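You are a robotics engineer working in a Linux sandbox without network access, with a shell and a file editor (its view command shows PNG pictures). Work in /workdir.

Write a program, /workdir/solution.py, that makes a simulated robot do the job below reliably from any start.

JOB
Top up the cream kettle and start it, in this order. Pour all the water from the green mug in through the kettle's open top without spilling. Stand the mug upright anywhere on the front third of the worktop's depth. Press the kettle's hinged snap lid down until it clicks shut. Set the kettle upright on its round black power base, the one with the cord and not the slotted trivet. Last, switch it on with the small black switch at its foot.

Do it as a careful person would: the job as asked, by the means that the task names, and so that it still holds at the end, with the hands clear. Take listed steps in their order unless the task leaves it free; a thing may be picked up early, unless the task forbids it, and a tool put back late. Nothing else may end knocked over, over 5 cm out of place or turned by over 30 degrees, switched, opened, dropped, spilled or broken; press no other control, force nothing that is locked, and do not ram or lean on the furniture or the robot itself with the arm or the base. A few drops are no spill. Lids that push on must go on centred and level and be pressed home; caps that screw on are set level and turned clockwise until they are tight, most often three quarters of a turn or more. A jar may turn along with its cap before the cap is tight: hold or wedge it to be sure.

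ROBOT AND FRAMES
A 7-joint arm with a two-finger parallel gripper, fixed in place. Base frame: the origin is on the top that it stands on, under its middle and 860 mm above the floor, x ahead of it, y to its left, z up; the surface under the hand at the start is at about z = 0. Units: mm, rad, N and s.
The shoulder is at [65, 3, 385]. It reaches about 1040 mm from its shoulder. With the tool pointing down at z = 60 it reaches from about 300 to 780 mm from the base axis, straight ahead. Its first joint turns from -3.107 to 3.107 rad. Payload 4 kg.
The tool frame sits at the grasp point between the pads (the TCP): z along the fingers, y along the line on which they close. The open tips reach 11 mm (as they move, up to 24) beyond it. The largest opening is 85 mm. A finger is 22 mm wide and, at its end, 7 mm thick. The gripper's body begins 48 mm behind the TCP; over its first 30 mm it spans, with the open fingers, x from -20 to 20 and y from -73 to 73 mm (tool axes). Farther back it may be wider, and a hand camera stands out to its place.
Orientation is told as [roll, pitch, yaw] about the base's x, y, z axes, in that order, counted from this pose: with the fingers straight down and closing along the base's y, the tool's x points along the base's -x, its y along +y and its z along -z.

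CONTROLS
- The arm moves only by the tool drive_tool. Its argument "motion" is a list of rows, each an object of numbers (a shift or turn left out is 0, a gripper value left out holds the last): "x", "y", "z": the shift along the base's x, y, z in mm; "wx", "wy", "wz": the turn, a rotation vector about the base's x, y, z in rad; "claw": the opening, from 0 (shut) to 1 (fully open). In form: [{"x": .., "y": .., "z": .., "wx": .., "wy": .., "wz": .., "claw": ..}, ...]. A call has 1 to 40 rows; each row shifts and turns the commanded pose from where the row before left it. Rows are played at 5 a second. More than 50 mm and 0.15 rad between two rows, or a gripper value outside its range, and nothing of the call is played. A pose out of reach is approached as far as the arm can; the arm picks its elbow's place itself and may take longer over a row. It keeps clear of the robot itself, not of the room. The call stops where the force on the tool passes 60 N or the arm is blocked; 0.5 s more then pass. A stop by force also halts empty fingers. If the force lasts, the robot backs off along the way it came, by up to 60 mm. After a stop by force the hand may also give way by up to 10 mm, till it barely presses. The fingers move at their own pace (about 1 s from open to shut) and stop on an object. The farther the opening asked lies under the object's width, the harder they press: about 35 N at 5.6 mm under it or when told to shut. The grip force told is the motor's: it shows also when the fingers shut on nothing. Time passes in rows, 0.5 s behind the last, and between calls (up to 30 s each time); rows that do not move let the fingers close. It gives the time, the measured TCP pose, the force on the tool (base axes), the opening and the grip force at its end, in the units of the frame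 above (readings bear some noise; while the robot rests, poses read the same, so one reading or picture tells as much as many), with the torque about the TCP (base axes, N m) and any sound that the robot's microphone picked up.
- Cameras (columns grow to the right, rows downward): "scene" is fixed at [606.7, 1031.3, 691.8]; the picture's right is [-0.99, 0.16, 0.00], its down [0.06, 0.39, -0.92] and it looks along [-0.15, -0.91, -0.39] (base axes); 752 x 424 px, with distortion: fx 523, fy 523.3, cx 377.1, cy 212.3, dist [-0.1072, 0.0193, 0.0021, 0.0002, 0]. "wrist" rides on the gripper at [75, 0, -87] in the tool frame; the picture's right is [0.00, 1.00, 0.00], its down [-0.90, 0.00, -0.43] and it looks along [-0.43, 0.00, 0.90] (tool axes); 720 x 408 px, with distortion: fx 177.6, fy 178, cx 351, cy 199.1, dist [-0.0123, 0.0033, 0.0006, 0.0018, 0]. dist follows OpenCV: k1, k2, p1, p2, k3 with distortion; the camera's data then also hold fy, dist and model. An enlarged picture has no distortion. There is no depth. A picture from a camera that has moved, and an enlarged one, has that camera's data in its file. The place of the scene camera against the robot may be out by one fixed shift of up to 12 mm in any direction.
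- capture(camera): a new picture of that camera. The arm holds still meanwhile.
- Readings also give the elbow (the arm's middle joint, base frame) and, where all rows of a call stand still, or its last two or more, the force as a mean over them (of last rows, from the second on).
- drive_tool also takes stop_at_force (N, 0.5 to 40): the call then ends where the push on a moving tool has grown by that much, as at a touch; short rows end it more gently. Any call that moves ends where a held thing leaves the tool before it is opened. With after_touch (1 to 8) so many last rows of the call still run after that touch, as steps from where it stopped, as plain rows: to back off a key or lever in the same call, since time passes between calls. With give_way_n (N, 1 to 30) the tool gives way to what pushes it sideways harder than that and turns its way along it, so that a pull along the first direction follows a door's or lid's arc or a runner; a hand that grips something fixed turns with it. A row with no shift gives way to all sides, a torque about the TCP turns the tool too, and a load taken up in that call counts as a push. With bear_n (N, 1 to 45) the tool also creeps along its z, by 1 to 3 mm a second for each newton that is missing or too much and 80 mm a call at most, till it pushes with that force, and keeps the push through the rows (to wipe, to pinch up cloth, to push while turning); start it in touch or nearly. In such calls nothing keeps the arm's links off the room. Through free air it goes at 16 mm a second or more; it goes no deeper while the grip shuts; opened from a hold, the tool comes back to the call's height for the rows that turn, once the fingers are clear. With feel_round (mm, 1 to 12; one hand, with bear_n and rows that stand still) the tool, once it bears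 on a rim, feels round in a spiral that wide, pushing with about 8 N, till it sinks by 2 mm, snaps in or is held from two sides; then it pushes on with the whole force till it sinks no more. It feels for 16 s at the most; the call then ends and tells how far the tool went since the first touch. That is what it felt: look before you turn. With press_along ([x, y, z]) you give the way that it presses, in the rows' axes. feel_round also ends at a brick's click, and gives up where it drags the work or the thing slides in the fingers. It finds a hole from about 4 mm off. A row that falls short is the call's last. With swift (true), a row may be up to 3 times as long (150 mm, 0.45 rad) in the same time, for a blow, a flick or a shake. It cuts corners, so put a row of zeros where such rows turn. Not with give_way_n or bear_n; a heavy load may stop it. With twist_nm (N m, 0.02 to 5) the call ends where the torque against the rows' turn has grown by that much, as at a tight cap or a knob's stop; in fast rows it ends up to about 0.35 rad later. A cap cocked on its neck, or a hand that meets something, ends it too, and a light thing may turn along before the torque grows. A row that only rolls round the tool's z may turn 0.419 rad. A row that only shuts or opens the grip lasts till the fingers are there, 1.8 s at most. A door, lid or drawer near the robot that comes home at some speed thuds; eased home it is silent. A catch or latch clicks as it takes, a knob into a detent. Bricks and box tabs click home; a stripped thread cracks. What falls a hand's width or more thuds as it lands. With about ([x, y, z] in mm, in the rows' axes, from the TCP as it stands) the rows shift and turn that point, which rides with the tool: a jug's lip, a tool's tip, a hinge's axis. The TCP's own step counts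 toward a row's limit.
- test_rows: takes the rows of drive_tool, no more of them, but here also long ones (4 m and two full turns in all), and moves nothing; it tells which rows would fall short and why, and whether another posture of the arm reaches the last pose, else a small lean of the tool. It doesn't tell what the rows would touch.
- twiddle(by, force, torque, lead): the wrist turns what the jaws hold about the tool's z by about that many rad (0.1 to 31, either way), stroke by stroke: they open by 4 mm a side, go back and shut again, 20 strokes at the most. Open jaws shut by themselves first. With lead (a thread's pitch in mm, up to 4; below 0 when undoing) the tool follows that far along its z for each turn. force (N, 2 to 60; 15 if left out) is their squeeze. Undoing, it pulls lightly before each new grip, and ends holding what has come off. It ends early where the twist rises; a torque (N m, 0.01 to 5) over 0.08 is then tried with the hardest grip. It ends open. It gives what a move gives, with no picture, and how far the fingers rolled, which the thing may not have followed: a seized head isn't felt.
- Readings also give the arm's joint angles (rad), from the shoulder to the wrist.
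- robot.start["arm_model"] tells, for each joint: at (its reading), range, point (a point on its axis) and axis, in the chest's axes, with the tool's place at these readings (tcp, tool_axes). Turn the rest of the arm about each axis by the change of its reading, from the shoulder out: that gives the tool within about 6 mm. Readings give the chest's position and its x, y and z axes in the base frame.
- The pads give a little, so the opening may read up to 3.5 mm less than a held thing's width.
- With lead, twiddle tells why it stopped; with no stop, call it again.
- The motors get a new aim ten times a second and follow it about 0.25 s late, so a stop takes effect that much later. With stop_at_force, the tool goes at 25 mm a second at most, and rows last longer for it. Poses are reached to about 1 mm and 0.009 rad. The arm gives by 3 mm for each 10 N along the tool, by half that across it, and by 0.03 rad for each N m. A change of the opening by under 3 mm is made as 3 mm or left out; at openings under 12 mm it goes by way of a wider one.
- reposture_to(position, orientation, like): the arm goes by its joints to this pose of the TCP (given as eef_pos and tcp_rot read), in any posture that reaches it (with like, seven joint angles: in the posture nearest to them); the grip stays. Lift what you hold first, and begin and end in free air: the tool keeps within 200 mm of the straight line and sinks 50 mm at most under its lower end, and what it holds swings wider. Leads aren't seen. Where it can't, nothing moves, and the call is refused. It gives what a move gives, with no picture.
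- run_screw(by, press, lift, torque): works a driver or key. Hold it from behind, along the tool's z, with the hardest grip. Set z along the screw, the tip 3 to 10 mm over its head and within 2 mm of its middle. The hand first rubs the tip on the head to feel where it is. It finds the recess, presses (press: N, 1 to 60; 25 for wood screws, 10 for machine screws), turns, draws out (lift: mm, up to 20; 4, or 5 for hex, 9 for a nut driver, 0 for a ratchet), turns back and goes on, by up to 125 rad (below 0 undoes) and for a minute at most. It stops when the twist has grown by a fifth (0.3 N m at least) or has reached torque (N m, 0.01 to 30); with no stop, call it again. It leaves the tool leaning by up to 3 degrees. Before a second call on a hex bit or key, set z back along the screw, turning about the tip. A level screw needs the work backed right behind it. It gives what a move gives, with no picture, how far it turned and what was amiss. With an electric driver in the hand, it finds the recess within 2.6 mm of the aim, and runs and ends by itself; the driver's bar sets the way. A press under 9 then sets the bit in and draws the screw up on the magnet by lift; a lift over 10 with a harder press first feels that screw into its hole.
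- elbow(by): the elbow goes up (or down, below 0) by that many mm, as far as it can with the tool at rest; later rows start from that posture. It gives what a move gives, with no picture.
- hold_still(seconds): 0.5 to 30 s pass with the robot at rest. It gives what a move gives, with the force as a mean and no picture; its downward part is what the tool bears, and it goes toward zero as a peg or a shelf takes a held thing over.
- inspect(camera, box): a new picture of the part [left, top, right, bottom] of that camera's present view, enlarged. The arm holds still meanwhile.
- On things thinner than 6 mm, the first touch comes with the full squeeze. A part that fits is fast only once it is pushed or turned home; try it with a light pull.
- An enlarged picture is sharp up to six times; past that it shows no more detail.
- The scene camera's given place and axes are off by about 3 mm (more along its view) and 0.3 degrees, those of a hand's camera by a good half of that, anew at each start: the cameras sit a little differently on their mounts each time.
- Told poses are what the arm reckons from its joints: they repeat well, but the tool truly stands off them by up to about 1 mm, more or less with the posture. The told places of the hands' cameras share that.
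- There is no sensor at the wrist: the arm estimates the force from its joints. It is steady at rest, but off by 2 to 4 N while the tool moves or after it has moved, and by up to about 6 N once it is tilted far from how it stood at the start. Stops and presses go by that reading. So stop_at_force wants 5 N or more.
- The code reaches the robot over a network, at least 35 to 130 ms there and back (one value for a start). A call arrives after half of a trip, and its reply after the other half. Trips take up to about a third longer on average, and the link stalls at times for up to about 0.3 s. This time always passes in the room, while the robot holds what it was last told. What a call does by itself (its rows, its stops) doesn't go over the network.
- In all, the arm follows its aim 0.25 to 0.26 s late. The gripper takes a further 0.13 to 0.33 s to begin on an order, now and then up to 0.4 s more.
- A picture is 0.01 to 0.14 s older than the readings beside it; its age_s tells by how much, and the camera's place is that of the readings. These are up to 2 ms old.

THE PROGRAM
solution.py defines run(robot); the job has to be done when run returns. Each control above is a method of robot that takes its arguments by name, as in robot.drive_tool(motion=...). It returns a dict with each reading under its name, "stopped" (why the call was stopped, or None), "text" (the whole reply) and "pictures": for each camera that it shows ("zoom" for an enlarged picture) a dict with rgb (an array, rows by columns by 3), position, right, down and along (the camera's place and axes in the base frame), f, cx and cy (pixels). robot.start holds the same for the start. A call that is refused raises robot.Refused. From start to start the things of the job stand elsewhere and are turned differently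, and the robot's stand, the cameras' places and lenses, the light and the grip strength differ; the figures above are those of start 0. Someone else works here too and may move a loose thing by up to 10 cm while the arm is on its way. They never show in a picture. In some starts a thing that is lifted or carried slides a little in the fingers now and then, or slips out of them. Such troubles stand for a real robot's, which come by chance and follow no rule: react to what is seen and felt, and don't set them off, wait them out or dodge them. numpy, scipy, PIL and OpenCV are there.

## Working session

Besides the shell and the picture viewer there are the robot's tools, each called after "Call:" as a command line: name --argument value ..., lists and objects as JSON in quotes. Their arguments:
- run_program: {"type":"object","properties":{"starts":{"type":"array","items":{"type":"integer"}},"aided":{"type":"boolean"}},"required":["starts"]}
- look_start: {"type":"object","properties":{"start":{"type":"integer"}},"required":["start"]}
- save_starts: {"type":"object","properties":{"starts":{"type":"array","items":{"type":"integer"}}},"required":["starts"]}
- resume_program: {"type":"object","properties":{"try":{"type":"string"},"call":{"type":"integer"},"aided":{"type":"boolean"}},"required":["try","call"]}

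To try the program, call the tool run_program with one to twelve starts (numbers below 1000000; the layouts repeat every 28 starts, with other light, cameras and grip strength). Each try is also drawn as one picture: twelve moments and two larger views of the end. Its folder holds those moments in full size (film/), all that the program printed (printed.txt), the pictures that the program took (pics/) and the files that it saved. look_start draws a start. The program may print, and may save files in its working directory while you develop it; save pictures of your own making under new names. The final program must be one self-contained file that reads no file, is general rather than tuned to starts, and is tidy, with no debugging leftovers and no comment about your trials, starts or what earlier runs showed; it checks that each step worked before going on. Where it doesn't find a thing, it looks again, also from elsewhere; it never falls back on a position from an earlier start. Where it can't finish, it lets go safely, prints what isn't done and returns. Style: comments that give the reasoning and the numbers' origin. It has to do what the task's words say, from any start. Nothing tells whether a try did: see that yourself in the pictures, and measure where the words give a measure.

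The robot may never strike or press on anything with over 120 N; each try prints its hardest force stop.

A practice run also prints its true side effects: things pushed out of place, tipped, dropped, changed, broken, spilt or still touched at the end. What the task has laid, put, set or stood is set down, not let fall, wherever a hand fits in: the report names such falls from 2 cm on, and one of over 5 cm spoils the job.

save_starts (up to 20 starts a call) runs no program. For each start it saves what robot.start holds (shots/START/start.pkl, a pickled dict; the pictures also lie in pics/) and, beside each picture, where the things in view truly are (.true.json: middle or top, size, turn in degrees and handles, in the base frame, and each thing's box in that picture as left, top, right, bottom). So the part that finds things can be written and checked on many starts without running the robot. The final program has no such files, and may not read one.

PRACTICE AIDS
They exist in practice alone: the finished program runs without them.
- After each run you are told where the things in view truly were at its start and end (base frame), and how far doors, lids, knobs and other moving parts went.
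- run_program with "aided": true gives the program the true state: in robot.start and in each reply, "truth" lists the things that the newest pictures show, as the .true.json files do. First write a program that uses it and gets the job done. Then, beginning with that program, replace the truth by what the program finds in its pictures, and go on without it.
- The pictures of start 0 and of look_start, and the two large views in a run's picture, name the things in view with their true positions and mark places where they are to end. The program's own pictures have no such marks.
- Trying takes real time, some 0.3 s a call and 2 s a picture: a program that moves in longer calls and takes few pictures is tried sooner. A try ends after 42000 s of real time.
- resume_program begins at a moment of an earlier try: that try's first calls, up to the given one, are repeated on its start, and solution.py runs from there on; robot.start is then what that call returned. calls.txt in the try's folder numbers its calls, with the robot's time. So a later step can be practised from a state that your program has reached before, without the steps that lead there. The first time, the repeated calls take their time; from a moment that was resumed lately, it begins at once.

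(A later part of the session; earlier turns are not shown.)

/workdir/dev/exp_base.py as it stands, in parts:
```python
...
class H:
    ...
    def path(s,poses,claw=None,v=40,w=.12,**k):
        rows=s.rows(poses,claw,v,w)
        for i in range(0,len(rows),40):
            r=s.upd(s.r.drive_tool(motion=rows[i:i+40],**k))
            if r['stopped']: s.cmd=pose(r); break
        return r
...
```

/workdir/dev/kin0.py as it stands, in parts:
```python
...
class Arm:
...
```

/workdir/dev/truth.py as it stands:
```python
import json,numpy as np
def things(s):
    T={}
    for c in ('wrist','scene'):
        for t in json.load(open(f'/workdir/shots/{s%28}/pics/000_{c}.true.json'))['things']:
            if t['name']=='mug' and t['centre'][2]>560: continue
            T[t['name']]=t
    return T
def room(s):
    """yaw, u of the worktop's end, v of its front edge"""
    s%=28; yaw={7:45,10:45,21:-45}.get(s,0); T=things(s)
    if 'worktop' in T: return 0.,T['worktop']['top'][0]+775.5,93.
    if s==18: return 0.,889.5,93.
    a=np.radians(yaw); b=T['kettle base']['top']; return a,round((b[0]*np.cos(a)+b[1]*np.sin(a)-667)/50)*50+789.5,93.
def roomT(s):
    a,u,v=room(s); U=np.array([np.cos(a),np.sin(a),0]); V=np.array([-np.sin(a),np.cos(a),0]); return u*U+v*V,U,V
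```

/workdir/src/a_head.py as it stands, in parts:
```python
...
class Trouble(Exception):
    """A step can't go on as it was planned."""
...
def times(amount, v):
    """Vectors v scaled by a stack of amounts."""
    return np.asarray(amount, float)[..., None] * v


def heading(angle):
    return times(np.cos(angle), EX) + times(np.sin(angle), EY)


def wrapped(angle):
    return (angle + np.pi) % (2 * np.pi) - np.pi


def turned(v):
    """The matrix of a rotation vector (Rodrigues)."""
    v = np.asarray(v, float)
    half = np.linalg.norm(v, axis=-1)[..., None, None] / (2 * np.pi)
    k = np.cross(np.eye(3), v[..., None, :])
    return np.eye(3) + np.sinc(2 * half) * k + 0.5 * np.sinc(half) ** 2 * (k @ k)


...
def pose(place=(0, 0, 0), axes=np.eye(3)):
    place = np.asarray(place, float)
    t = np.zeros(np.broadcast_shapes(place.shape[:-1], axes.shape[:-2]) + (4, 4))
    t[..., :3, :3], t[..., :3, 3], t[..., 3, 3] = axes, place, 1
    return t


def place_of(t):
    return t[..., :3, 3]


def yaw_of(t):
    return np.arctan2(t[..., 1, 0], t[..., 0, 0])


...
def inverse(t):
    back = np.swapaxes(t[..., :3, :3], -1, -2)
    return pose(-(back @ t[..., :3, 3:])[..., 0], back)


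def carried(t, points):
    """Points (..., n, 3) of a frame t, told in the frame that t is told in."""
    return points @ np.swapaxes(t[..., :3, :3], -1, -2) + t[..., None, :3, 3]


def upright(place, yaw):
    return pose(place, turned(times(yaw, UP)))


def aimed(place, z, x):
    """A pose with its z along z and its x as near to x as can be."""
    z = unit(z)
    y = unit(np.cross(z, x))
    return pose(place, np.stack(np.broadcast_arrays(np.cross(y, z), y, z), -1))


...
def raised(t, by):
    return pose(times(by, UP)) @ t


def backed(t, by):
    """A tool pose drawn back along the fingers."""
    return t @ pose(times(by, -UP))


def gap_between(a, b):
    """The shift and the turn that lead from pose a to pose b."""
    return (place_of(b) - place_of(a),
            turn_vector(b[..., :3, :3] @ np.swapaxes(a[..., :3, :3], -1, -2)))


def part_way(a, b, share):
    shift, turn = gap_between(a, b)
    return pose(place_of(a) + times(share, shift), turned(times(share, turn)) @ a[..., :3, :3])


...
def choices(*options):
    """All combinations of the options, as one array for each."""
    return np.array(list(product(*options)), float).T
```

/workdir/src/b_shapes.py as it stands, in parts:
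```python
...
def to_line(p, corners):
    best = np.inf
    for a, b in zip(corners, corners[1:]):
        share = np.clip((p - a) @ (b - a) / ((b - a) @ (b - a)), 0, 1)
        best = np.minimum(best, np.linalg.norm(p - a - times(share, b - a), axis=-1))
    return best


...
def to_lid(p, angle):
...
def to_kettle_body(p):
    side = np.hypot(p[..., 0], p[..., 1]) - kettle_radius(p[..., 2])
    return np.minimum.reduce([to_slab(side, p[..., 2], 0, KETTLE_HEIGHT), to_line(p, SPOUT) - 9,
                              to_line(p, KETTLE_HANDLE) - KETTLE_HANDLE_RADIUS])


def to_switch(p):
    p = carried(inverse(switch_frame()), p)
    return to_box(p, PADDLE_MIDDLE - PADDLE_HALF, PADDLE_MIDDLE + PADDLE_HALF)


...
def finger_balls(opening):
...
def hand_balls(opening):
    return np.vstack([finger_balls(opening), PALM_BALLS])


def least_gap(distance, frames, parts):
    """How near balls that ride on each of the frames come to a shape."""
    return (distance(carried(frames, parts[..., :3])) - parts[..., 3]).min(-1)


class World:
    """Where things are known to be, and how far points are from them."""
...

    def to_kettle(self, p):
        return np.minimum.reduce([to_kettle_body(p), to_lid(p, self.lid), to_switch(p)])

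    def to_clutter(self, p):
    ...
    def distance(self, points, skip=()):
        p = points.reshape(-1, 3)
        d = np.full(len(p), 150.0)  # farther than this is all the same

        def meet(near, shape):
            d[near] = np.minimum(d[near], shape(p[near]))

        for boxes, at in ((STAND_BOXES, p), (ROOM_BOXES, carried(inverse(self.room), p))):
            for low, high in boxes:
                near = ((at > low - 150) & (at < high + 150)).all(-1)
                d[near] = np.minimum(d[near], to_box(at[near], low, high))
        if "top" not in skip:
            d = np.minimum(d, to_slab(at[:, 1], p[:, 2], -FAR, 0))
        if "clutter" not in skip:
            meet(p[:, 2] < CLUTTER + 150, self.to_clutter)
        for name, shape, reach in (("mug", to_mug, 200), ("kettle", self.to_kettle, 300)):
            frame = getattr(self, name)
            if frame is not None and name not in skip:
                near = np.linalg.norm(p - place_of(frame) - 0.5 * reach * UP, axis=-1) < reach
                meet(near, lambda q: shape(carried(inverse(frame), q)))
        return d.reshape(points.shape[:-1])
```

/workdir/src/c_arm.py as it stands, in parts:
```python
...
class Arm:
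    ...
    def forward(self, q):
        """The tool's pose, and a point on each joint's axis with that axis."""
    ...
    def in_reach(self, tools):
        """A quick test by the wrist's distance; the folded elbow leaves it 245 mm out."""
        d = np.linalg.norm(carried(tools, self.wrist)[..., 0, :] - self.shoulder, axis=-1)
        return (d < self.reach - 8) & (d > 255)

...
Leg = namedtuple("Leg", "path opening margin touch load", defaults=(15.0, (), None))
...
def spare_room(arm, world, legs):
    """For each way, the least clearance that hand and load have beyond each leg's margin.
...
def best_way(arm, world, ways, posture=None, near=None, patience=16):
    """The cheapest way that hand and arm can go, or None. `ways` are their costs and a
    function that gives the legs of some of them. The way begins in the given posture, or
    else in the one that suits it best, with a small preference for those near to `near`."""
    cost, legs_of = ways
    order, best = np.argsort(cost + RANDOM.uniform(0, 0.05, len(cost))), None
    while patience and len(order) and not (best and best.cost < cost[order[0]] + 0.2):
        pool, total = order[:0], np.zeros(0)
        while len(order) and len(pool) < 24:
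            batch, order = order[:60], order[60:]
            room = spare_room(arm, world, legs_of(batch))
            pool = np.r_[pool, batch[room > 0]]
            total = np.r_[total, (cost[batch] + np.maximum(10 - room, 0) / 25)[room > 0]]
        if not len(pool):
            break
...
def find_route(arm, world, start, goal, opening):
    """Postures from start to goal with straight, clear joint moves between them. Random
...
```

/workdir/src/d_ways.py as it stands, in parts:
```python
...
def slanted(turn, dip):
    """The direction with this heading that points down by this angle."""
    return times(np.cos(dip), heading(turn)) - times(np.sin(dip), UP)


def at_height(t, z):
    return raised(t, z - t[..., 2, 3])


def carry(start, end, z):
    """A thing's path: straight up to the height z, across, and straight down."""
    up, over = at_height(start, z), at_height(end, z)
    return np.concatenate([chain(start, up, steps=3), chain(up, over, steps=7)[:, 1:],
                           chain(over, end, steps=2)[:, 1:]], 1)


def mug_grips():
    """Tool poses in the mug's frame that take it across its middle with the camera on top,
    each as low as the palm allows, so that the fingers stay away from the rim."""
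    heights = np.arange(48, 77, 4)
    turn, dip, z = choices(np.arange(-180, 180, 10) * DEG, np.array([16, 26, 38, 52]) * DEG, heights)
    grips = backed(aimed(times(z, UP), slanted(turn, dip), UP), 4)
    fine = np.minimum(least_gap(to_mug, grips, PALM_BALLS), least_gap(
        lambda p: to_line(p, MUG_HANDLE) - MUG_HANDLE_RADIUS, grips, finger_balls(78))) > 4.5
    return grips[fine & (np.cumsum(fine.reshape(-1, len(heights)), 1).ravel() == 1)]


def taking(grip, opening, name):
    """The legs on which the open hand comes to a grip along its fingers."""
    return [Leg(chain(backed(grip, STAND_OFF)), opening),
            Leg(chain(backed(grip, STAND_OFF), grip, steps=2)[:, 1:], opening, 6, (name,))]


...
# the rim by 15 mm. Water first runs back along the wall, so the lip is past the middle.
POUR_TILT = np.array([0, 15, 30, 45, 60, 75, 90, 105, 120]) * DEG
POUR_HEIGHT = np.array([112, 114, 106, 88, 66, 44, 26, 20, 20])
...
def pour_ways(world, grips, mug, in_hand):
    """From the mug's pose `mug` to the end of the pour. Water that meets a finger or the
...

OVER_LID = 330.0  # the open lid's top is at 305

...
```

```bash
cd /workdir && python3 - <<'E'
s=open('src/b_shapes.py').read()
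s=s.replace('''    def to_kettle(self, p):
        return np.minimum.reduce([to_kettle_body(p), to_lid(p, self.lid), to_switch(p)])
''','''    def to_kettle(self, p, skip):
        d = to_kettle_body(p)
        if "lid" not in skip:
            d = np.minimum(d, to_lid(p, self.lid))
        return d if "switch" in skip else np.minimum(d, to_switch(p))
''')
s=s.replace('''        for name, shape, reach in (("mug", to_mug, 200), ("kettle", self.to_kettle, 300)):''','''        for name, shape, reach in (("mug", to_mug, 180),
                                   ("kettle", lambda q: self.to_kettle(q, skip), 280)):''')
open('src/b_shapes.py','w').write(s)
E
cat > dev/load.py <<'E'
import sys,glob,pickle,time,json; sys.path.insert(0,'/workdir/dev')
for _f in sorted(glob.glob('/workdir/src/?_*.py')): exec(compile(open(_f).read(),_f,'exec'))
import truth as TR
np.set_printoptions(precision=2,suppress=True,linewidth=170)
def true_pose(t,off):
    y=t['yaw']*DEG; p=np.array(t['centre'])-off*heading(y); p[2]=0; return upright(p,y)
def true_world(s):
    T=TR.things(s); c,U,V=TR.roomT(s); w=World()
    w.room=upright(c+8*U+9*V,np.arctan2(U[1],U[0])); w.mug=true_pose(T['mug'],19); w.kettle=true_pose(T['kettle'],31.33)
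    b=np.array(T['kettle base']['top']); b[2]=0; w.base=upright(b,0)
    g=(np.arange(151)-75)*4.; X,Y=np.meshgrid(g,g); P=carried(w.base,np.stack([X,Y,0*X],-1))-c; P=np.stack([P@U,P@V,0*X],-1)
    d=np.minimum(to_line(P,np.array([[-400,-480,0],[-250,-455,0.]]))-42,to_line(P,np.array([[-410,-325,0],[-255,-360,0.]]))-42)
    d=np.minimum(d,np.hypot(P[...,0]+495,P[...,1]+460)-42)
    w.tall=(w.base,4.,np.minimum(d,300-np.maximum(abs(X),abs(Y))))
    return w
def start(s): return pickle.load(open(f'/workdir/shots/{s}/start.pkl','rb'))
def hp(t): # heading and dip of the tool
    z=t[:3,2]; return round(np.arctan2(z[1],z[0])/DEG),round(-np.arcsin(z[2])/DEG)
E
cat > dev/t5.py <<'E'
exec(open('/workdir/dev/load.py').read())
G=mug_grips(); print(len(G),[(hp(g),round(g[2,3])) for g in G])
for s in map(int,sys.argv[1:]):
    arm=Arm(start(s)); w=true_world(s); t=time.time()
    ways=pour_ways(w,G,w.mug,False); p=best_way(arm,w,ways)
    if p is None: print(s,'none',len(ways[0]),round(time.time()-t,1)); continue
    g=inverse(w.mug)@p.paths[1][-1]; m=p.paths[-1]@inverse(g); tw=m[6][:3,2]; toward=np.arctan2(tw[1],tw[0]); lip=wrapped(toward-yaw_of(m[0]))
    print(s,'cost %.2f (%.2f)'%(p.cost,ways[0][p.index]),'grip',hp(p.paths[1][-1]),'rel',hp(g),'z',round(g[2,3]),'at pour',hp(p.paths[-1][0]),'toward',round(toward/DEG),'lip',round(lip/DEG),'extra',round(m[0][2,3]-213),'kyaw',round(yaw_of(w.kettle)/DEG),p.posture,round(time.time()-t,1),'s',flush=True)
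E
(python3 dev/t5.py $(seq 0 13) > /tmp/o1 & python3 dev/t5.py $(seq 14 27) > /tmp/o2; wait); cat /tmp/o1; tail -n +2 /tmp/o2
```

```text
80 [((-180, 38), 74), ((-180, 52), 71), ((-170, 38), 74), ((-170, 52), 71), ((-160, 38), 74), ((-160, 52), 71), ((-150, 38), 78), ((-150, 52), 71), ((-140, 52), 71), ((-130, 52), 79), ((-100, 16), 49), ((-90, 16), 49), ((-80, 16), 49), ((-70, 16), 49), ((-70, 38), 66), ((-60, 16), 49), ((-60, 26), 70), ((-60, 38), 66), ((-60, 52), 71), ((-50, 16), 49), ((-50, 26), 70), ((-50, 38), 66), ((-50, 52), 71), ((-40, 16), 49), ((-40, 26), 70), ((-40, 38), 66), ((-40, 52), 71), ((-30, 16), 49), ((-30, 26), 70), ((-30, 38), 66), ((-30, 52), 71), ((-20, 16), 49), ((-20, 26), 70), ((-20, 38), 66), ((-20, 52), 71), ((-10, 16), 49), ((-10, 26), 70), ((-10, 38), 66), ((-10, 52), 71), ((0, 16), 49), ((0, 26), 70), ((0, 38), 66), ((0, 52), 71), ((10, 16), 49), ((10, 26), 70), ((10, 38), 66), ((10, 52), 71), ((20, 16), 49), ((20, 26), 70), ((20, 38), 66), ((20, 52), 71), ((30, 16), 49), ((30, 26), 70), ((30, 38), 66), ((30, 52), 71), ((40, 16), 49), ((40, 26), 70), ((40, 38), 66), ((40, 52), 71), ((50, 16), 49), ((50, 26), 70), ((50, 38), 66), ((50, 52), 71), ((60, 16), 49), ((60, 26), 70), ((60, 38), 66), ((60, 52), 71), ((70, 16), 49), ((70, 38), 66), ((80, 16), 49), ((90, 16), 49), ((100, 16), 49), ((130, 52), 79), ((140, 52), 71), ((150, 38), 78), ((150, 52), 71), ((160, 38), 74), ((160, 52), 71), ((170, 38), 74), ((170, 52), 71)]Traceback (most recent call last):
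  File "/workdir/dev/t5.py", line 5, in <module>
    ways=pour_ways(w,G,w.mug,False); p=best_way(arm,w,ways)
                                       ~~~~~~~~^^^^^^^^^^^^
  File "/workdir/src/c_arm.py", line 137, in best_way
    room = spare_room(arm, world, legs_of(batch))
                                  ~~~~~~~^^^^^^^
  File "/workdir/src/d_ways.py", line 73, in legs
    path = carry(raised(mug, 25), pour[:, 0], OVER_LID) @ grip[i, None]
           ~~~~~^^^^^^^^^^^^^^^^^^^^^^^^^^^^^^^^^^^^^^^
  File "/workdir/src/d_ways.py", line 20, in carry
    return np.concatenate([chain(start, up, steps=3), chain(up, over, steps=7)[:, 1:],
           ~~~~~~~~~~~~~~^^^^^^^^^^^^^^^^^^^^^^^^^^^^^^^^^^^^^^^^^^^^^^^^^^^^^^^^^^^^^
                           chain(over, end, steps=2)[:, 1:]], 1)
                           ^^^^^^^^^^^^^^^^^^^^^^^^^^^^^^^^^^^^^
ValueError: all the input array dimensions except for the concatenation axis must match exactly, but along dimension 0, the array at index 0 has size 1 and the array at index 1 has size 60
Traceback (most recent call last):
  File "/workdir/dev/t5.py", line 5, in <module>
    ways=pour_ways(w,G,w.mug,False); p=best_way(arm,w,ways)
                                       ~~~~~~~~^^^^^^^^^^^^
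  File "/workdir/src/c_arm.py", line 137, in best_way
    room = spare_room(arm, world, legs_of(batch))
                                  ~~~~~~~^^^^^^^
  File "/workdir/src/d_ways.py", line 73, in legs
    path = carry(raised(mug, 25), pour[:, 0], OVER_LID) @ grip[i, None]
           ~~~~~^^^^^^^^^^^^^^^^^^^^^^^^^^^^^^^^^^^^^^^
  File "/workdir/src/d_ways.py", line 20, in carry
    return np.concatenate([chain(start, up, steps=3), chain(up, over, steps=7)[:, 1:],
           ~~~~~~~~~~~~~~^^^^^^^^^^^^^^^^^^^^^^^^^^^^^^^^^^^^^^^^^^^^^^^^^^^^^^^^^^^^^
ValueError: all the input array dimensions except for the concatenation axis must match exactly, but along dimension 0, the array at index 0 has size 1 and the array at index 1 has size 60
```

```bash
cd /workdir && python3 - <<'E'
s=open('src/d_ways.py').read()
s=s.replace('''    up, over = at_height(start, z), at_height(end, z)
''','''    start, end = np.broadcast_arrays(start, end)
    up, over = at_height(start, z), at_height(end, z)
''')
s=s.replace('''    turn, dip, z = choices(np.arange(-180, 180, 10) * DEG, np.array([16, 26, 38, 52]) * DEG, heights)
    grips = backed(aimed(times(z, UP), slanted(turn, dip), UP), 4)
    fine = np.minimum(least_gap(to_mug, grips, PALM_BALLS), least_gap(
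        lambda p: to_line(p, MUG_HANDLE) - MUG_HANDLE_RADIUS, grips, finger_balls(78))) > 4.5
''','''    turn, dip, z = choices(np.r_[-50:51:10, 140:221:10] * DEG, np.array([14, 22, 36, 52]) * DEG, heights)
    grips = backed(aimed(times(z, UP), slanted(turn, dip), UP), 5)
    fine = np.minimum(least_gap(to_mug, grips, PALM_BALLS), least_gap(
        lambda p: to_line(p, MUG_HANDLE) - MUG_HANDLE_RADIUS, grips, finger_balls(78))) > 4.5
''')
open('src/d_ways.py','w').write(s)
E
export OMP_NUM_THREADS=1 OPENBLAS_NUM_THREADS=1
(python3 dev/t5.py $(seq 0 13) > /tmp/o1 & python3 dev/t5.py $(seq 14 27) > /tmp/o2; wait); cat /tmp/o1; tail -n +2 /tmp/o2
```

```text
60 [((-50, 14), 49), ((-50, 22), 50), ((-50, 36), 67), ((-50, 52), 68), ((-40, 14), 49), ((-40, 22), 50), ((-40, 36), 67), ((-40, 52), 68), ((-30, 14), 49), ((-30, 22), 50), ((-30, 36), 67), ((-30, 52), 68), ((-20, 14), 49), ((-20, 22), 50), ((-20, 36), 67), ((-20, 52), 68), ((-10, 14), 49), ((-10, 22), 50), ((-10, 36), 67), ((-10, 52), 68), ((0, 14), 49), ((0, 22), 50), ((0, 36), 67), ((0, 52), 68), ((10, 14), 49), ((10, 22), 50), ((10, 36), 67), ((10, 52), 68), ((20, 14), 49), ((20, 22), 50), ((20, 36), 67), ((20, 52), 68), ((30, 14), 49), ((30, 22), 50), ((30, 36), 67), ((30, 52), 68), ((40, 14), 49), ((40, 22), 50), ((40, 36), 67), ((40, 52), 68), ((50, 14), 49), ((50, 22), 50), ((50, 36), 67), ((50, 52), 68), ((140, 52), 72), ((150, 36), 79), ((150, 52), 68), ((160, 36), 75), ((160, 52), 68), ((170, 36), 75), ((170, 52), 68), ((180, 36), 75), ((180, 52), 68), ((-170, 36), 75), ((-170, 52), 68), ((-160, 36), 75), ((-160, 52), 68), ((-150, 36), 79), ((-150, 52), 68), ((-140, 52), 72)]
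0 none 27714 2.3
1 none 27648 2.7
2 none 27675 2.4
3 none 27711 2.2
4 none 27693 2.6
5 none 27657 2.3
6 none 27669 1.9
7 none 27663 2.1
8 none 27654 1.4
9 none 27663 2.4
10 none 27636 2.3
11 none 27681 2.5
12 none 27666 2.2
13 none 27672 1.8
14 none 27675 2.3
15 none 27696 2.6
16 none 27633 2.7
17 none 27732 2.1
18 none 27702 2.4
19 none 27696 2.4
20 none 27651 2.6
21 none 27702 2.5
22 none 27657 2.8
23 none 27678 2.2
24 none 27651 2.7
25 none 27693 2.5
26 none 27696 2.1
27 none 27648 2.3
```

```bash
cd /workdir && cat >> dev/load.py <<'E'
def why(arm,w,ways,n=600):
    cost,f=ways; i=np.random.default_rng(0).choice(len(cost),min(n,len(cost)),replace=False); legs=f(i)
    for k,leg in enumerate(legs):
        re=arm.in_reach(leg.path)
        h=least_gap(lambda p:w.distance(p,leg.touch),leg.path,hand_balls(leg.opening))>leg.margin
        print(' leg',k,'reach',re.mean(0),'\n    hand',h.mean(0))
        if leg.load:
            parts,held,touch=leg.load
            print('    load',(least_gap(lambda p:w.distance(p,touch),leg.path@np.broadcast_to(held,(len(i),4,4))[:,None],parts)>leg.margin).mean(0))
    print(' all',(spare_room(arm,w,legs)>0).mean())
E
python3 - <<'E'
exec(open('/workdir/dev/load.py').read())
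s=0; arm=Arm(start(s)); w=true_world(s); print(arm.reach,arm.wrist,arm.shoulder); why(arm,w,pour_ways(w,mug_grips(),w.mug,False))
E
```

```text
735.2709523007875 [[  -0.15   -0.14 -309.5 ]] [ 64.8    2.47 384.7 ]
 leg 0 reach [0.66] 
    hand [0.55]
 leg 1 reach [0.7 0.7] 
    hand [0.55 0.66]
 leg 2 reach [0.7  0.68 0.76 0.94 0.95 0.96 0.95 0.83 0.69 0.63 0.6  0.62 0.63] 
    hand [0.64 0.86 0.94 1.   1.   1.   1.   1.   1.   1.   0.95 0.91 0.38]
    load [1.   1.   1.   1.   1.   1.   1.   1.   1.   1.   1.   0.38 0.36]
 leg 3 reach [0.63 0.66 0.74 0.77 0.77 0.72 0.66 0.62 0.59] 
    hand [0.41 0.6  0.66 0.58 0.48 0.42 0.32 0.3  0.27]
    load [0.38 0.41 0.43 0.42 0.41 0.38 0.33 0.24 0.01]
 all 0.0
```

```bash
cd /workdir && python3 - <<'E'
s=open('src/d_ways.py').read()
a=s.index('POUR_TILT ='); b=s.index('OVER_LID = ')
s=s[:a]+'''POUR_TILT = np.array([0, 15, 30, 45, 60, 75, 90, 102, 114]) * DEG
POUR_HEIGHT = np.array([122, 118, 106, 88, 66, 44, 26, 20, 20])
POUR_AHEAD = np.array([12, 12, 14, 16, 16, 14, 8, 0, -8])


def pouring(middle, lip, toward):
    """The mug's poses as it tilts over the point of its rim at the angle `lip`."""
    middle, lip, toward = (np.asarray(v)[:, None] for v in (middle, lip, toward))
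    where = middle + times(POUR_AHEAD, heading(toward)) + times(POUR_HEIGHT, UP)
    tilt = turned(times(POUR_TILT, heading(toward + np.pi / 2)))
    return (pose(where, tilt) @ upright((0, 0, 0), toward - lip)
            @ pose(-MUG_RADIUS * heading(lip) - MUG_HEIGHT * UP))


def pour_ways(world, grips, mug, in_hand):
    """From the mug's pose `mug` to the end of the pour. Water that meets a finger or the
    handle is thrown about and so is water from high up, so these cost the most."""
    which, aside, toward, extra, shy = choices(
        range(len(grips)), np.arange(-60, 61, 15) * DEG, np.arange(0, 360, 12) * DEG,
        [0, 20, 40], [0, 10, 20])
    which = which.astype(int)
    lip = wrapped(np.arctan2(grips[which, 1, 2], grips[which, 0, 2]) + aside)
    swing = np.abs(wrapped(toward - lip - yaw_of(mug)))
    cost = (extra / 30 + (shy / 22) ** 2 + (aside / (60 * DEG)) ** 2 * 0.7 + 0.1 * swing
            + np.maximum(60 - np.abs(lip) / DEG, 0) / 50 + np.maximum(grips[which, 2, 3] - 58, 0) / 60)
    middle = carried(world.kettle, times(-shy, EX) + times(KETTLE_HEIGHT + extra, UP))

    def legs(i):
        grip = grips[which[i]]
        pour = pouring(middle[i], lip[i], toward[i])
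        path = carry(raised(mug, 25), pour[:, 0], OVER_LID) @ grip[:, None]
        load = (MUG_BALLS, inverse(grip), ("mug",))
        return ([] if in_hand else taking(mug @ grip, FULL_OPENING, "mug")) + [
            Leg(path, 78, 10, ("mug",), load), Leg(pour @ grip[:, None], 78, 8, ("mug",), load)]

    return np.where((np.abs(lip) > 39 * DEG) & (swing < 165 * DEG), cost, np.inf), legs


'''+s[b:]
open('src/d_ways.py','w').write(s)
s=open('src/c_arm.py').read()
s=s.replace('''    order, best = np.argsort(cost + RANDOM.uniform(0, 0.05, len(cost))), None
''','''    order = np.argsort(cost + RANDOM.uniform(0, 0.05, len(cost)))[:np.isfinite(cost).sum()]
    best = None
''')
open('src/c_arm.py','w').write(s)
s=open('dev/t5.py').read()
s=s.replace("; print(len(G),[(hp(g),round(g[2,3])) for g in G])","").replace("round(m[0][2,3]-213)","round(m[0][2,3]-223),'shy',round(-(inverse(w.kettle)@m[0]@np.r_[39*heading(lip)+95*UP,1]-np.r_[inverse(w.kettle)[:3,:3]@heading(toward)*12,0])[0])")
open('dev/t5.py','w').write(s)
E
export OMP_NUM_THREADS=1 OPENBLAS_NUM_THREADS=1
(python3 dev/t5.py $(seq 0 13) > /tmp/o1 & python3 dev/t5.py $(seq 14 27) > /tmp/o2; wait); cat /tmp/o1 /tmp/o2
```

```text
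0 none 145800 7.1
1 none 145800 13.0
2 none 145800 7.8
3 none 145800 6.3
4 none 145800 8.9
5 none 145800 9.7
6 none 145800 5.6
7 none 145800 7.1
8 none 145800 4.4
9 cost 1.46 (0.74) grip (-114, 14) rel (50, 14) z 49 at pour (-99, 14) toward -84 lip 65 extra 20 shy 0 kyaw -105 [ 1.05  1.65  0.89  1.21 -0.19  1.64 -2.28] 4.0 s
10 cost 2.54 (1.49) grip (-35, 52) rel (140, 52) z 72 at pour (-15, 52) toward -60 lip 95 extra 0 shy 20 kyaw 20 [ 0.97  0.91 -0.7   2.13 -1.98 -1.24 -0.03] 10.0 s
11 cost 1.00 (0.74) grip (-106, 14) rel (-30, 14) z 49 at pour (-84, 14) toward -144 lip -90 extra 0 shy 0 kyaw -111 [ 1.21  1.71  1.01  1.19 -0.27  1.66 -2.2 ] 1.8 s
12 none 145800 6.6
13 cost 1.86 (1.47) grip (-75, 52) rel (140, 52) z 72 at pour (-63, 52) toward -108 lip 95 extra 0 shy 20 kyaw -36 [ 0.41  0.78 -0.27  2.15 -2.03 -0.93  0.19] 3.8 s
14 none 145800 6.9
15 cost 1.18 (0.85) grip (89, 52) rel (-170, 52) z 68 at pour (39, 52) toward 84 lip -125 extra 0 shy 10 kyaw -7 [-0.9   0.86 -0.44  1.98 -0.35  0.74  2.41] 2.5 s
16 cost 1.52 (0.93) grip (133, 52) rel (180, 52) z 68 at pour (39, 52) toward 84 lip -135 extra 0 shy 10 kyaw -7 [-0.73  0.92 -0.56  1.91  0.1   0.99  2.47] 4.0 s
17 none 145800 6.7
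18 cost 1.69 (1.31) grip (-105, 36) rel (-170, 36) z 75 at pour (-36, 36) toward -96 lip 130 extra 0 shy 10 kyaw -56 [ 0.97  1.19  0.75  1.65  0.02  1.11 -2.23] 4.0 s
19 none 145800 6.9
20 cost 1.39 (0.95) grip (-110, 14) rel (50, 14) z 49 at pour (-60, 14) toward -60 lip 50 extra 20 shy 0 kyaw -45 [ 1.05  1.56  0.57  1.1   0.02  1.74 -2.54] 3.2 s
21 cost 2.13 (1.60) grip (-148, 14) rel (-50, 14) z 49 at pour (-141, 14) toward -156 lip -65 extra 40 shy 10 kyaw 141 [ 0.45  1.53  0.65  1.67 -0.04  1.25 -2.46] 4.8 s
22 cost 2.24 (1.94) grip (122, 36) rel (160, 36) z 75 at pour (81, 36) toward 96 lip 175 extra 40 shy 10 kyaw 79 [-0.98  1.2  -0.71  1.73  0.16  1.21  2.37] 7.7 s
23 none 145800 9.1
24 cost 1.60 (1.26) grip (105, 52) rel (-150, 52) z 68 at pour (54, 52) toward 84 lip -120 extra 0 shy 20 kyaw -13 [-0.82  0.86 -0.41  1.98 -0.23  0.83  2.5 ] 5.0 s
25 cost 2.17 (1.02) grip (120, 36) rel (180, 36) z 75 at pour (96, 36) toward 156 lip -120 extra 0 shy 0 kyaw 90 [-1.    1.46 -1.11  1.49  0.44  1.38  1.99] 7.0 s
26 cost 1.05 (0.87) grip (-111, 52) rel (150, 52) z 68 at pour (-51, 52) toward -96 lip 105 extra 0 shy 10 kyaw -9 [ 0.61  0.85  0.36  1.9   0.3   0.89 -2.5 ] 1.7 s
27 cost 4.92 (3.27) grip (-129, 36) rel (-150, 36) z 79 at pour (-96, 36) toward -156 lip 150 extra 40 shy 20 kyaw -98 [ 1.05  1.51  1.28  1.34 -0.6   1.74 -2.04] 8.2 s
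```

```bash
cd /workdir && cat > dev/t6.py <<'E'
exec(open('/workdir/dev/load.py').read())
w=World(); w.kettle=np.eye(4); d=lambda p:w.to_kettle(p,())
tow=np.arange(-180,180,15)*DEG
print(' '*24,' '.join('%4d'%round(t/DEG) for t in tow))
for cam in (1,-1):
 for dip,z in ((14,48),(22,48),(36,64),(52,64)):
  if cam<0 and dip<30: continue
  for aside in (0,15,30,45,60,75,90):
    turn=50*DEG if aside<30 else 30*DEG
    g=backed(aimed(z*UP,slanted(turn,dip*DEG),cam*UP),5); lip=turn+aside*DEG+0*tow; row=['   .']*len(tow)
    for extra,shy in ((40,20),(40,10),(40,0),(20,20),(20,10),(20,0),(0,20),(0,10),(0,0)):
        m=pouring(np.tile([-shy,0,196+extra],(len(tow),1)),lip,tow)
        r=np.minimum(least_gap(d,m,MUG_BALLS),least_gap(d,m@g,hand_balls(78))).min(1)
        for i in np.flatnonzero(r>8): row[i]='%4s'%('%d/%d'%(extra//10,shy//10))
    print('cam %2d dip %d aside %3d '%(cam,dip,aside),' '.join(row))
E
python3 dev/t6.py
```

```text
                         -180 -165 -150 -135 -120 -105  -90  -75  -60  -45  -30  -15    0   15   30   45   60   75   90  105  120  135  150  165
cam  1 dip 14 aside   0     .    .    .    .    .    .  4/2  4/1  2/2  4/0  2/0  2/0  2/0  2/1  4/1  4/2    .    .    .    .    .    .    .    .
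cam  1 dip 14 aside  15     .    .    .    .    .    .    .  4/2  4/1  4/0  2/0  2/0  2/0  2/0  4/0  0/2    .    .    .    .    .    .    .    .
cam  1 dip 14 aside  30     .    .    .    .    .    .    .    .    .  4/0  4/0  4/0  2/0  4/0  2/1  0/2    .    .    .    .    .    .    .    .
cam  1 dip 14 aside  45     .    .    .    .    .    .    .    .    .  4/1  4/0  4/0  2/0  4/0  0/0  0/1    .    .    .    .    .    .    .    .
cam  1 dip 14 aside  60     .    .    .    .    .    .    .    .    .    .    .  2/0  4/0  2/2  0/0  0/1  0/2    .    .    .    .    .    .    .
cam  1 dip 14 aside  75     .    .    .    .    .    .    .    .    .    .    .    .    .  0/2  0/2  0/2  0/2    .    .    .    .    .    .    .
cam  1 dip 14 aside  90     .    .    .    .    .    .    .    .    .    .    .    .    .  2/0  2/0  2/1  2/2  4/1  4/2    .    .    .    .    .
cam  1 dip 22 aside   0     .    .    .    .    .    .  4/2  4/1  4/1  4/0  4/0  4/0  4/0  4/0    .  4/2    .    .    .    .    .    .    .    .
cam  1 dip 22 aside  15     .    .    .    .    .    .    .    .    .    .  4/0  4/0  4/0  2/0  4/0  4/2    .    .    .    .    .    .    .    .
cam  1 dip 22 aside  30     .    .    .    .    .    .    .    .    .    .  4/0  4/0  4/0  4/0  4/1  0/2    .    .    .    .    .    .    .    .
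cam  1 dip 22 aside  45     .    .    .    .    .    .    .    .    .    .    .    .  2/0    .  4/0  0/1    .    .    .    .    .    .    .    .
cam  1 dip 22 aside  60     .    .    .    .    .    .    .    .    .    .    .    .    .    .  0/1  0/1  0/2    .    .    .    .    .    .    .
cam  1 dip 22 aside  75     .    .    .    .    .    .    .    .    .    .    .    .    .    .  2/0  0/2  4/2    .    .    .    .    .    .    .
cam  1 dip 22 aside  90     .    .    .    .    .    .    .    .    .    .    .    .    .    .  2/0  2/1  2/2  4/1  4/2    .    .    .    .    .
cam  1 dip 36 aside   0     .    .    .    .    .  4/2    .    .    .    .    .    .    .    .    .    .    .    .    .    .    .    .    .    .
cam  1 dip 36 aside  15     .    .    .    .    .    .    .    .    .    .    .    .    .  4/0  4/0    .    .    .    .    .    .    .    .    .
cam  1 dip 36 aside  30     .    .    .    .    .    .    .    .    .    .    .    .    .  4/0    .    .    .    .    .    .    .    .    .    .
cam  1 dip 36 aside  45     .    .    .    .    .    .    .    .    .    .    .    .    .  4/0    .  0/2    .    .    .    .    .    .    .    .
cam  1 dip 36 aside  60     .    .    .    .    .    .    .    .    .    .    .    .    .  4/0    .  0/1  0/2    .    .    .    .    .    .    .
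cam  1 dip 36 aside  75     .    .    .    .    .    .    .    .    .    .    .    .    .    .    .  2/1  4/2    .    .    .    .    .    .    .
cam  1 dip 36 aside  90     .    .    .    .    .    .    .    .    .    .    .    .    .    .    .  4/0  4/1  4/1  4/2    .    .    .    .    .
cam  1 dip 52 aside   0     .    .    .    .    .    .    .    .    .    .    .    .    .    .    .    .    .    .    .    .    .    .    .    .
cam  1 dip 52 aside  15     .    .    .    .    .    .    .    .    .    .    .    .    .    .    .    .    .    .    .    .    .    .    .    .
cam  1 dip 52 aside  30     .    .    .    .    .    .    .    .    .    .    .    .    .    .    .    .    .    .    .    .    .    .    .    .
cam  1 dip 52 aside  45     .    .    .    .    .    .    .    .    .    .    .    .    .    .    .    .    .    .    .    .    .    .    .    .
cam  1 dip 52 aside  60     .    .    .    .    .    .    .    .    .    .    .    .    .    .    .    .  2/2    .    .    .    .    .    .    .
cam  1 dip 52 aside  75     .    .    .    .    .    .    .    .    .    .    .    .    .    .    .    .  4/2    .    .    .    .    .    .    .
cam  1 dip 52 aside  90     .    .    .    .    .    .    .    .    .    .    .    .    .    .    .    .  4/2  4/1  4/2    .    .    .    .    .
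cam -1 dip 36 aside   0     .    .    .    .    .  4/2    .    .    .    .    .    .  4/0    .    .    .    .    .    .    .    .    .    .    .
cam -1 dip 36 aside  15     .    .    .    .    .    .    .    .    .    .    .    .    .    .    .  4/2    .    .    .    .    .    .    .    .
cam -1 dip 36 aside  30     .    .    .    .    .    .    .    .    .    .    .    .    .    .    .  2/2    .    .    .    .    .    .    .    .
cam -1 dip 36 aside  45     .    .    .    .    .    .    .    .    .    .    .    .    .    .  4/2  0/2    .    .    .    .    .    .    .    .
cam -1 dip 36 aside  60     .    .    .    .    .    .    .    .    .    .    .    .    .    .  0/2  0/1  0/2    .    .    .    .    .    .    .
cam -1 dip 36 aside  75     .    .    .    .    .    .    .    .    .    .    .    .    .    .  2/1  2/1  4/2    .    .    .    .    .    .    .
cam -1 dip 36 aside  90     .    .    .    .    .    .    .    .    .    .    .    .    .    .  4/0  4/0  4/1  4/1  4/2    .    .    .    .    .
cam -1 dip 52 aside   0     .    .    .    .    .    .    .    .    .    .    .    .    .    .    .    .    .    .    .    .    .    .    .    .
cam -1 dip 52 aside  15     .    .    .    .    .    .    .    .    .    .    .    .    .    .    .    .    .    .    .    .    .    .    .    .
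cam -1 dip 52 aside  30     .    .    .    .    .    .    .    .    .    .    .    .    .    .    .    .    .    .    .    .    .    .    .    .
cam -1 dip 52 aside  45     .    .    .    .    .    .    .    .    .    .    .    .    .    .    .    .    .    .    .    .    .    .    .    .
cam -1 dip 52 aside  60     .    .    .    .    .    .    .    .    .    .    .    .    .    .    .  2/2  2/2    .    .    .    .    .    .    .
cam -1 dip 52 aside  75     .    .    .    .    .    .    .    .    .    .    .    .    .    .    .  2/2  4/2    .    .    .    .    .    .    .
cam -1 dip 52 aside  90     .    .    .    .    .    .    .    .    .    .    .    .    .    .    .  4/1  4/1  4/1  4/2    .    .    .    .    .
```

```bash
cd /workdir && cat > src/e_hand.py <<'E'
# ---------------------------------------------------------------- the robot's controls

FINGERS_DOWN = np.diag([-1.0, 1, -1])  # the tool's axes at roll, pitch and yaw 0
ROW_TIME, MOST_ROWS = 0.2, 40


class Hand:
    """Moves in terms of poses, and keeps the latest readings."""

    def __init__(self, robot):
        self.robot, self.arm, self.sounds = robot, Arm(robot.start), []
        self.note(robot.start)

    def note(self, reply):
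        turn = Rotation.from_euler("xyz", reply["tcp_rot"]).as_matrix()
        self.tool = pose(reply["eef_pos"], turn @ FINGERS_DOWN)
        self.q, self.width = np.array(reply["joint angles"]), reply["grip_width"]
        self.force, self.stopped = np.array(reply["wrist_force"]), reply.get("stopped")
        if reply.get("heard"):
            self.sounds.append(str(reply["heard"]))

    def wait(self, seconds=0.5):
        self.note(self.robot.hold_still(seconds=seconds))

    def open_to(self, width):
        self.note(self.robot.drive_tool(motion=[{"claw": width / FULL_OPENING}]))

    def glide(self, path, speed=150.0, swing=0.5, **options):
        """Along the poses, at no more than these mm and rad a second, easing in and out.
        Rows count from the measured pose, which makes up for the arm's sag under a load.
        Tells whether the end was reached."""
        path = np.concatenate([self.tool[None], np.reshape(path, (-1, 4, 4))])
        shift, turn = (np.linalg.norm(v, axis=-1) for v in gap_between(path[:-1], path[1:]))
        due = np.r_[0, np.cumsum(np.maximum(shift / speed, turn / swing) / ROW_TIME + 1e-6)]
        calls = int(np.ceil(due[-1] / (MOST_ROWS - 3)))
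        count = int(np.ceil(due[-1] / calls)) + 2
        ease = np.minimum(3, np.minimum(np.arange(count) + 1, count - np.arange(count)))
        for call in range(calls):
            at = np.interp((call + np.r_[0, np.cumsum(ease)] / ease.sum()) * due[-1] / calls,
                           due, np.arange(len(path)))
            before = np.minimum(at.astype(int), len(path) - 2)
            poses = part_way(path[before], path[before + 1], at - before)
            rows = np.concatenate(gap_between(poses[:-1], poses[1:]), 1).tolist()
            self.note(self.robot.drive_tool(
                motion=[dict(zip(("x", "y", "z", "wx", "wy", "wz"), row)) for row in rows], **options))
            if self.stopped:
                return False
        return True

    def move(self, path, *pace, **options):
        """A glide on which nothing should be met."""
        goal = np.reshape(path, (-1, 4, 4))[-1]
        if not self.glide(path, *pace, **options):
            raise Trouble(f"a move was stopped: {self.stopped}")
        if np.linalg.norm(place_of(goal) - place_of(self.tool)) > 12:
            raise Trouble("a move fell short")

    def travel(self, world, posture, goal):
        """By the joints to a posture, in hops so short that the arm keeps to the route."""
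        route = find_route(self.arm, world, self.q, posture, max(self.width, 0))
        for a, b in zip(route, route[1:]):
            for q in np.linspace(a, b, 2 + int(np.abs(b - a).max() / 0.6))[1:]:
                tool = self.arm.forward(q)[0]
                turn = Rotation.from_matrix(tool[:3, :3] @ FINGERS_DOWN).as_euler("xyz")
                self.note(self.robot.reposture_to(
                    position=place_of(tool).tolist(), orientation=turn.tolist(), like=q.tolist()))
                if self.stopped:
                    raise Trouble(f"the arm was stopped on its way: {self.stopped}")
        if np.linalg.norm(place_of(goal) - place_of(self.tool)) > 2:
            self.move(goal)
E
cat > dev/x_common.py <<'E'

# ======== dev only
import os,re,sys,pickle,time,json
sys.path.insert(0,'/workdir/dev'); import truth as TR
np.set_printoptions(precision=2,suppress=True,linewidth=170)
START=int(re.search(r'start(\d+)',os.getcwd()).group(1))
def true_pose(t,off):
    y=t['yaw']*DEG; p=np.array(t['centre'])-off*heading(y); p[2]=0; return upright(p,y)
def true_world(s):
    T=TR.things(s); c,U,V=TR.roomT(s); w=World()
    w.room=upright(c+8*U+9*V,np.arctan2(U[1],U[0])); w.mug=true_pose(T['mug'],19); w.kettle=true_pose(T['kettle'],31.33)
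    b=np.array(T['kettle base']['top']); b[2]=0; w.base=upright(b,0)
    g=(np.arange(151)-75)*4.; X,Y=np.meshgrid(g,g); P=carried(w.base,np.stack([X,Y,0*X],-1))-c; P=np.stack([P@U,P@V,0*X],-1)
    d=np.minimum(to_line(P,np.array([[-400,-480,0],[-250,-455,0.]]))-42,to_line(P,np.array([[-410,-325,0],[-255,-360,0.]]))-42)
    d=np.minimum(d,np.hypot(P[...,0]+495,P[...,1]+460)-42)
    w.tall=(w.base,4.,np.minimum(d,300-np.maximum(abs(X),abs(Y))))
    return w
def hp(t):
    z=t[:3,2]; return round(np.arctan2(z[1],z[0])/DEG),round(-np.arcsin(z[2])/DEG)
class Spy:
    """robot wrapper that keeps the truth and logs"""
    def __init__(s,r,verbose=True):
        s.r=r; s.start=dict(r.start); s.Refused=r.Refused; s.T={}; s.n=0; s.v=verbose; s.last={}
        if 'arm_model' not in s.start:
            st=pickle.load(open(f'/workdir/shots/{START%28}/start.pkl','rb')); s.start['arm_model']=st['arm_model']
        s.upd(r.start)
    def upd(s,r):
        ch=[]
        for t in r.get('truth',[]):
            if t['name']=='mug' and t['centre'][2]>560: continue
            if t['name']=='kettle base' and 'top' not in t: continue
            v=[t.get(k) for k in ('centre','top','yaw','tilt','now') if k in t]
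            if t['name'] in('kettle lid','kettle switch'): v=round(t['now'])
            if s.last.get(t['name'],v)!=v: ch.append((t['name'].replace('kettle ',''),v))
            s.last[t['name']]=v; s.T[t['name']]=t
        return ch
    def __getattr__(s,name):
        f=getattr(s.r,name)
        def g(**k):
            r=f(**k); s.n+=1; ch=s.upd(r)
            if s.v and ('eef_pos' in r and (name!='reposture_to' or r['stopped']) or ch):
                print(' ',s.n,name[:5],*([r['time_s'],np.round(r['eef_pos']).astype(int),'F',np.round(r['wrist_force']).astype(int),'w',r['grip_width'],round(r['finger_force']),r['stopped'] or '',r.get('heard','')] if 'eef_pos' in r else []),str(ch).replace('.0,',',').replace('.0]',']').replace("'",'') if ch else '',flush=True)
            return r
        return g
E
cat > dev/x1.py <<'E'
PAR=json.load(open('/workdir/dev/par.json'))[str(START)]
def run(robot):
    global POUR_AHEAD,POUR_HEIGHT
    R=Spy(robot); h=Hand(R); w=true_world(START); print(PAR)
    G=mug_grips()
    cost,legs=pour_ways(w,G,w.mug,False)
    which,aside,toward,extra,shy=choices(range(len(G)), np.arange(-60, 61, 15) * DEG, np.arange(0, 360, 12) * DEG,[0, 20, 40], [0, 10, 20])
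    POUR_HEIGHT=POUR_HEIGHT+PAR.get('up',0); POUR_AHEAD=POUR_AHEAD+PAR.get('ahead',0)
    cost=np.where((abs(abs(aside/DEG)-PAR['aside'])<1)&(extra<=PAR.get('extra',0))&(shy<=PAR.get('shy',0)),cost,np.inf)
    p=best_way(h.arm,w,(cost,legs),near=h.q)
    if p is None: print('NO PLAN'); return
    g=inverse(w.mug)@p.paths[1][-1]; i=p.index
    print('grip',hp(g),round(g[2,3]),'aside',round(aside[i]/DEG),'toward rel',round(wrapped(toward[i]-yaw_of(w.kettle))/DEG),extra[i],shy[i])
    h.travel(w,p.posture,p.paths[0][0]); R.capture(camera='wrist')
    m=true_pose(R.T['mug'],19)
    if np.linalg.norm(place_of(m)-place_of(w.mug))>3: print('MUG MOVED'); return
    h.move(p.paths[1],60); h.open_to(0); h.move(p.paths[2][0],40); h.move(p.paths[2][1:],120,.4); R.capture(camera='wrist')
    h.move(p.paths[3],150,PAR['rate']*DEG); h.wait(2); R.capture(camera='wrist'); R.capture(camera='scene')
    h.move(p.paths[3][::-1],150,.6); h.move(p.paths[2][::-1]); h.glide(raised(p.paths[1][-1],-3),25,stop_at_force=6); h.open_to(85); h.move(p.paths[0]); R.capture(camera='wrist')
E
cat > dev/mk.sh <<'E'
#!/bin/bash
cd /workdir; for f in src/?_*.py dev/x_common.py dev/$1; do cat $f; echo; echo; done > solution.py
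E
cat > dev/pr.sh <<'E'
#!/bin/bash
for n in "$@"; do d=$(ls -d /workdir/runs/$n*); echo "== $d"; cut -c1-220 $d/printed.txt; done
E
python3 - <<'E'
import json
json.dump({'11':dict(aside=60,rate=20),'39':dict(aside=60,rate=20),'67':dict(aside=45,rate=20,up=50)},open('/workdir/dev/par.json','w'))
E
dev/mk.sh x1.py
```

```text
(no output)
```

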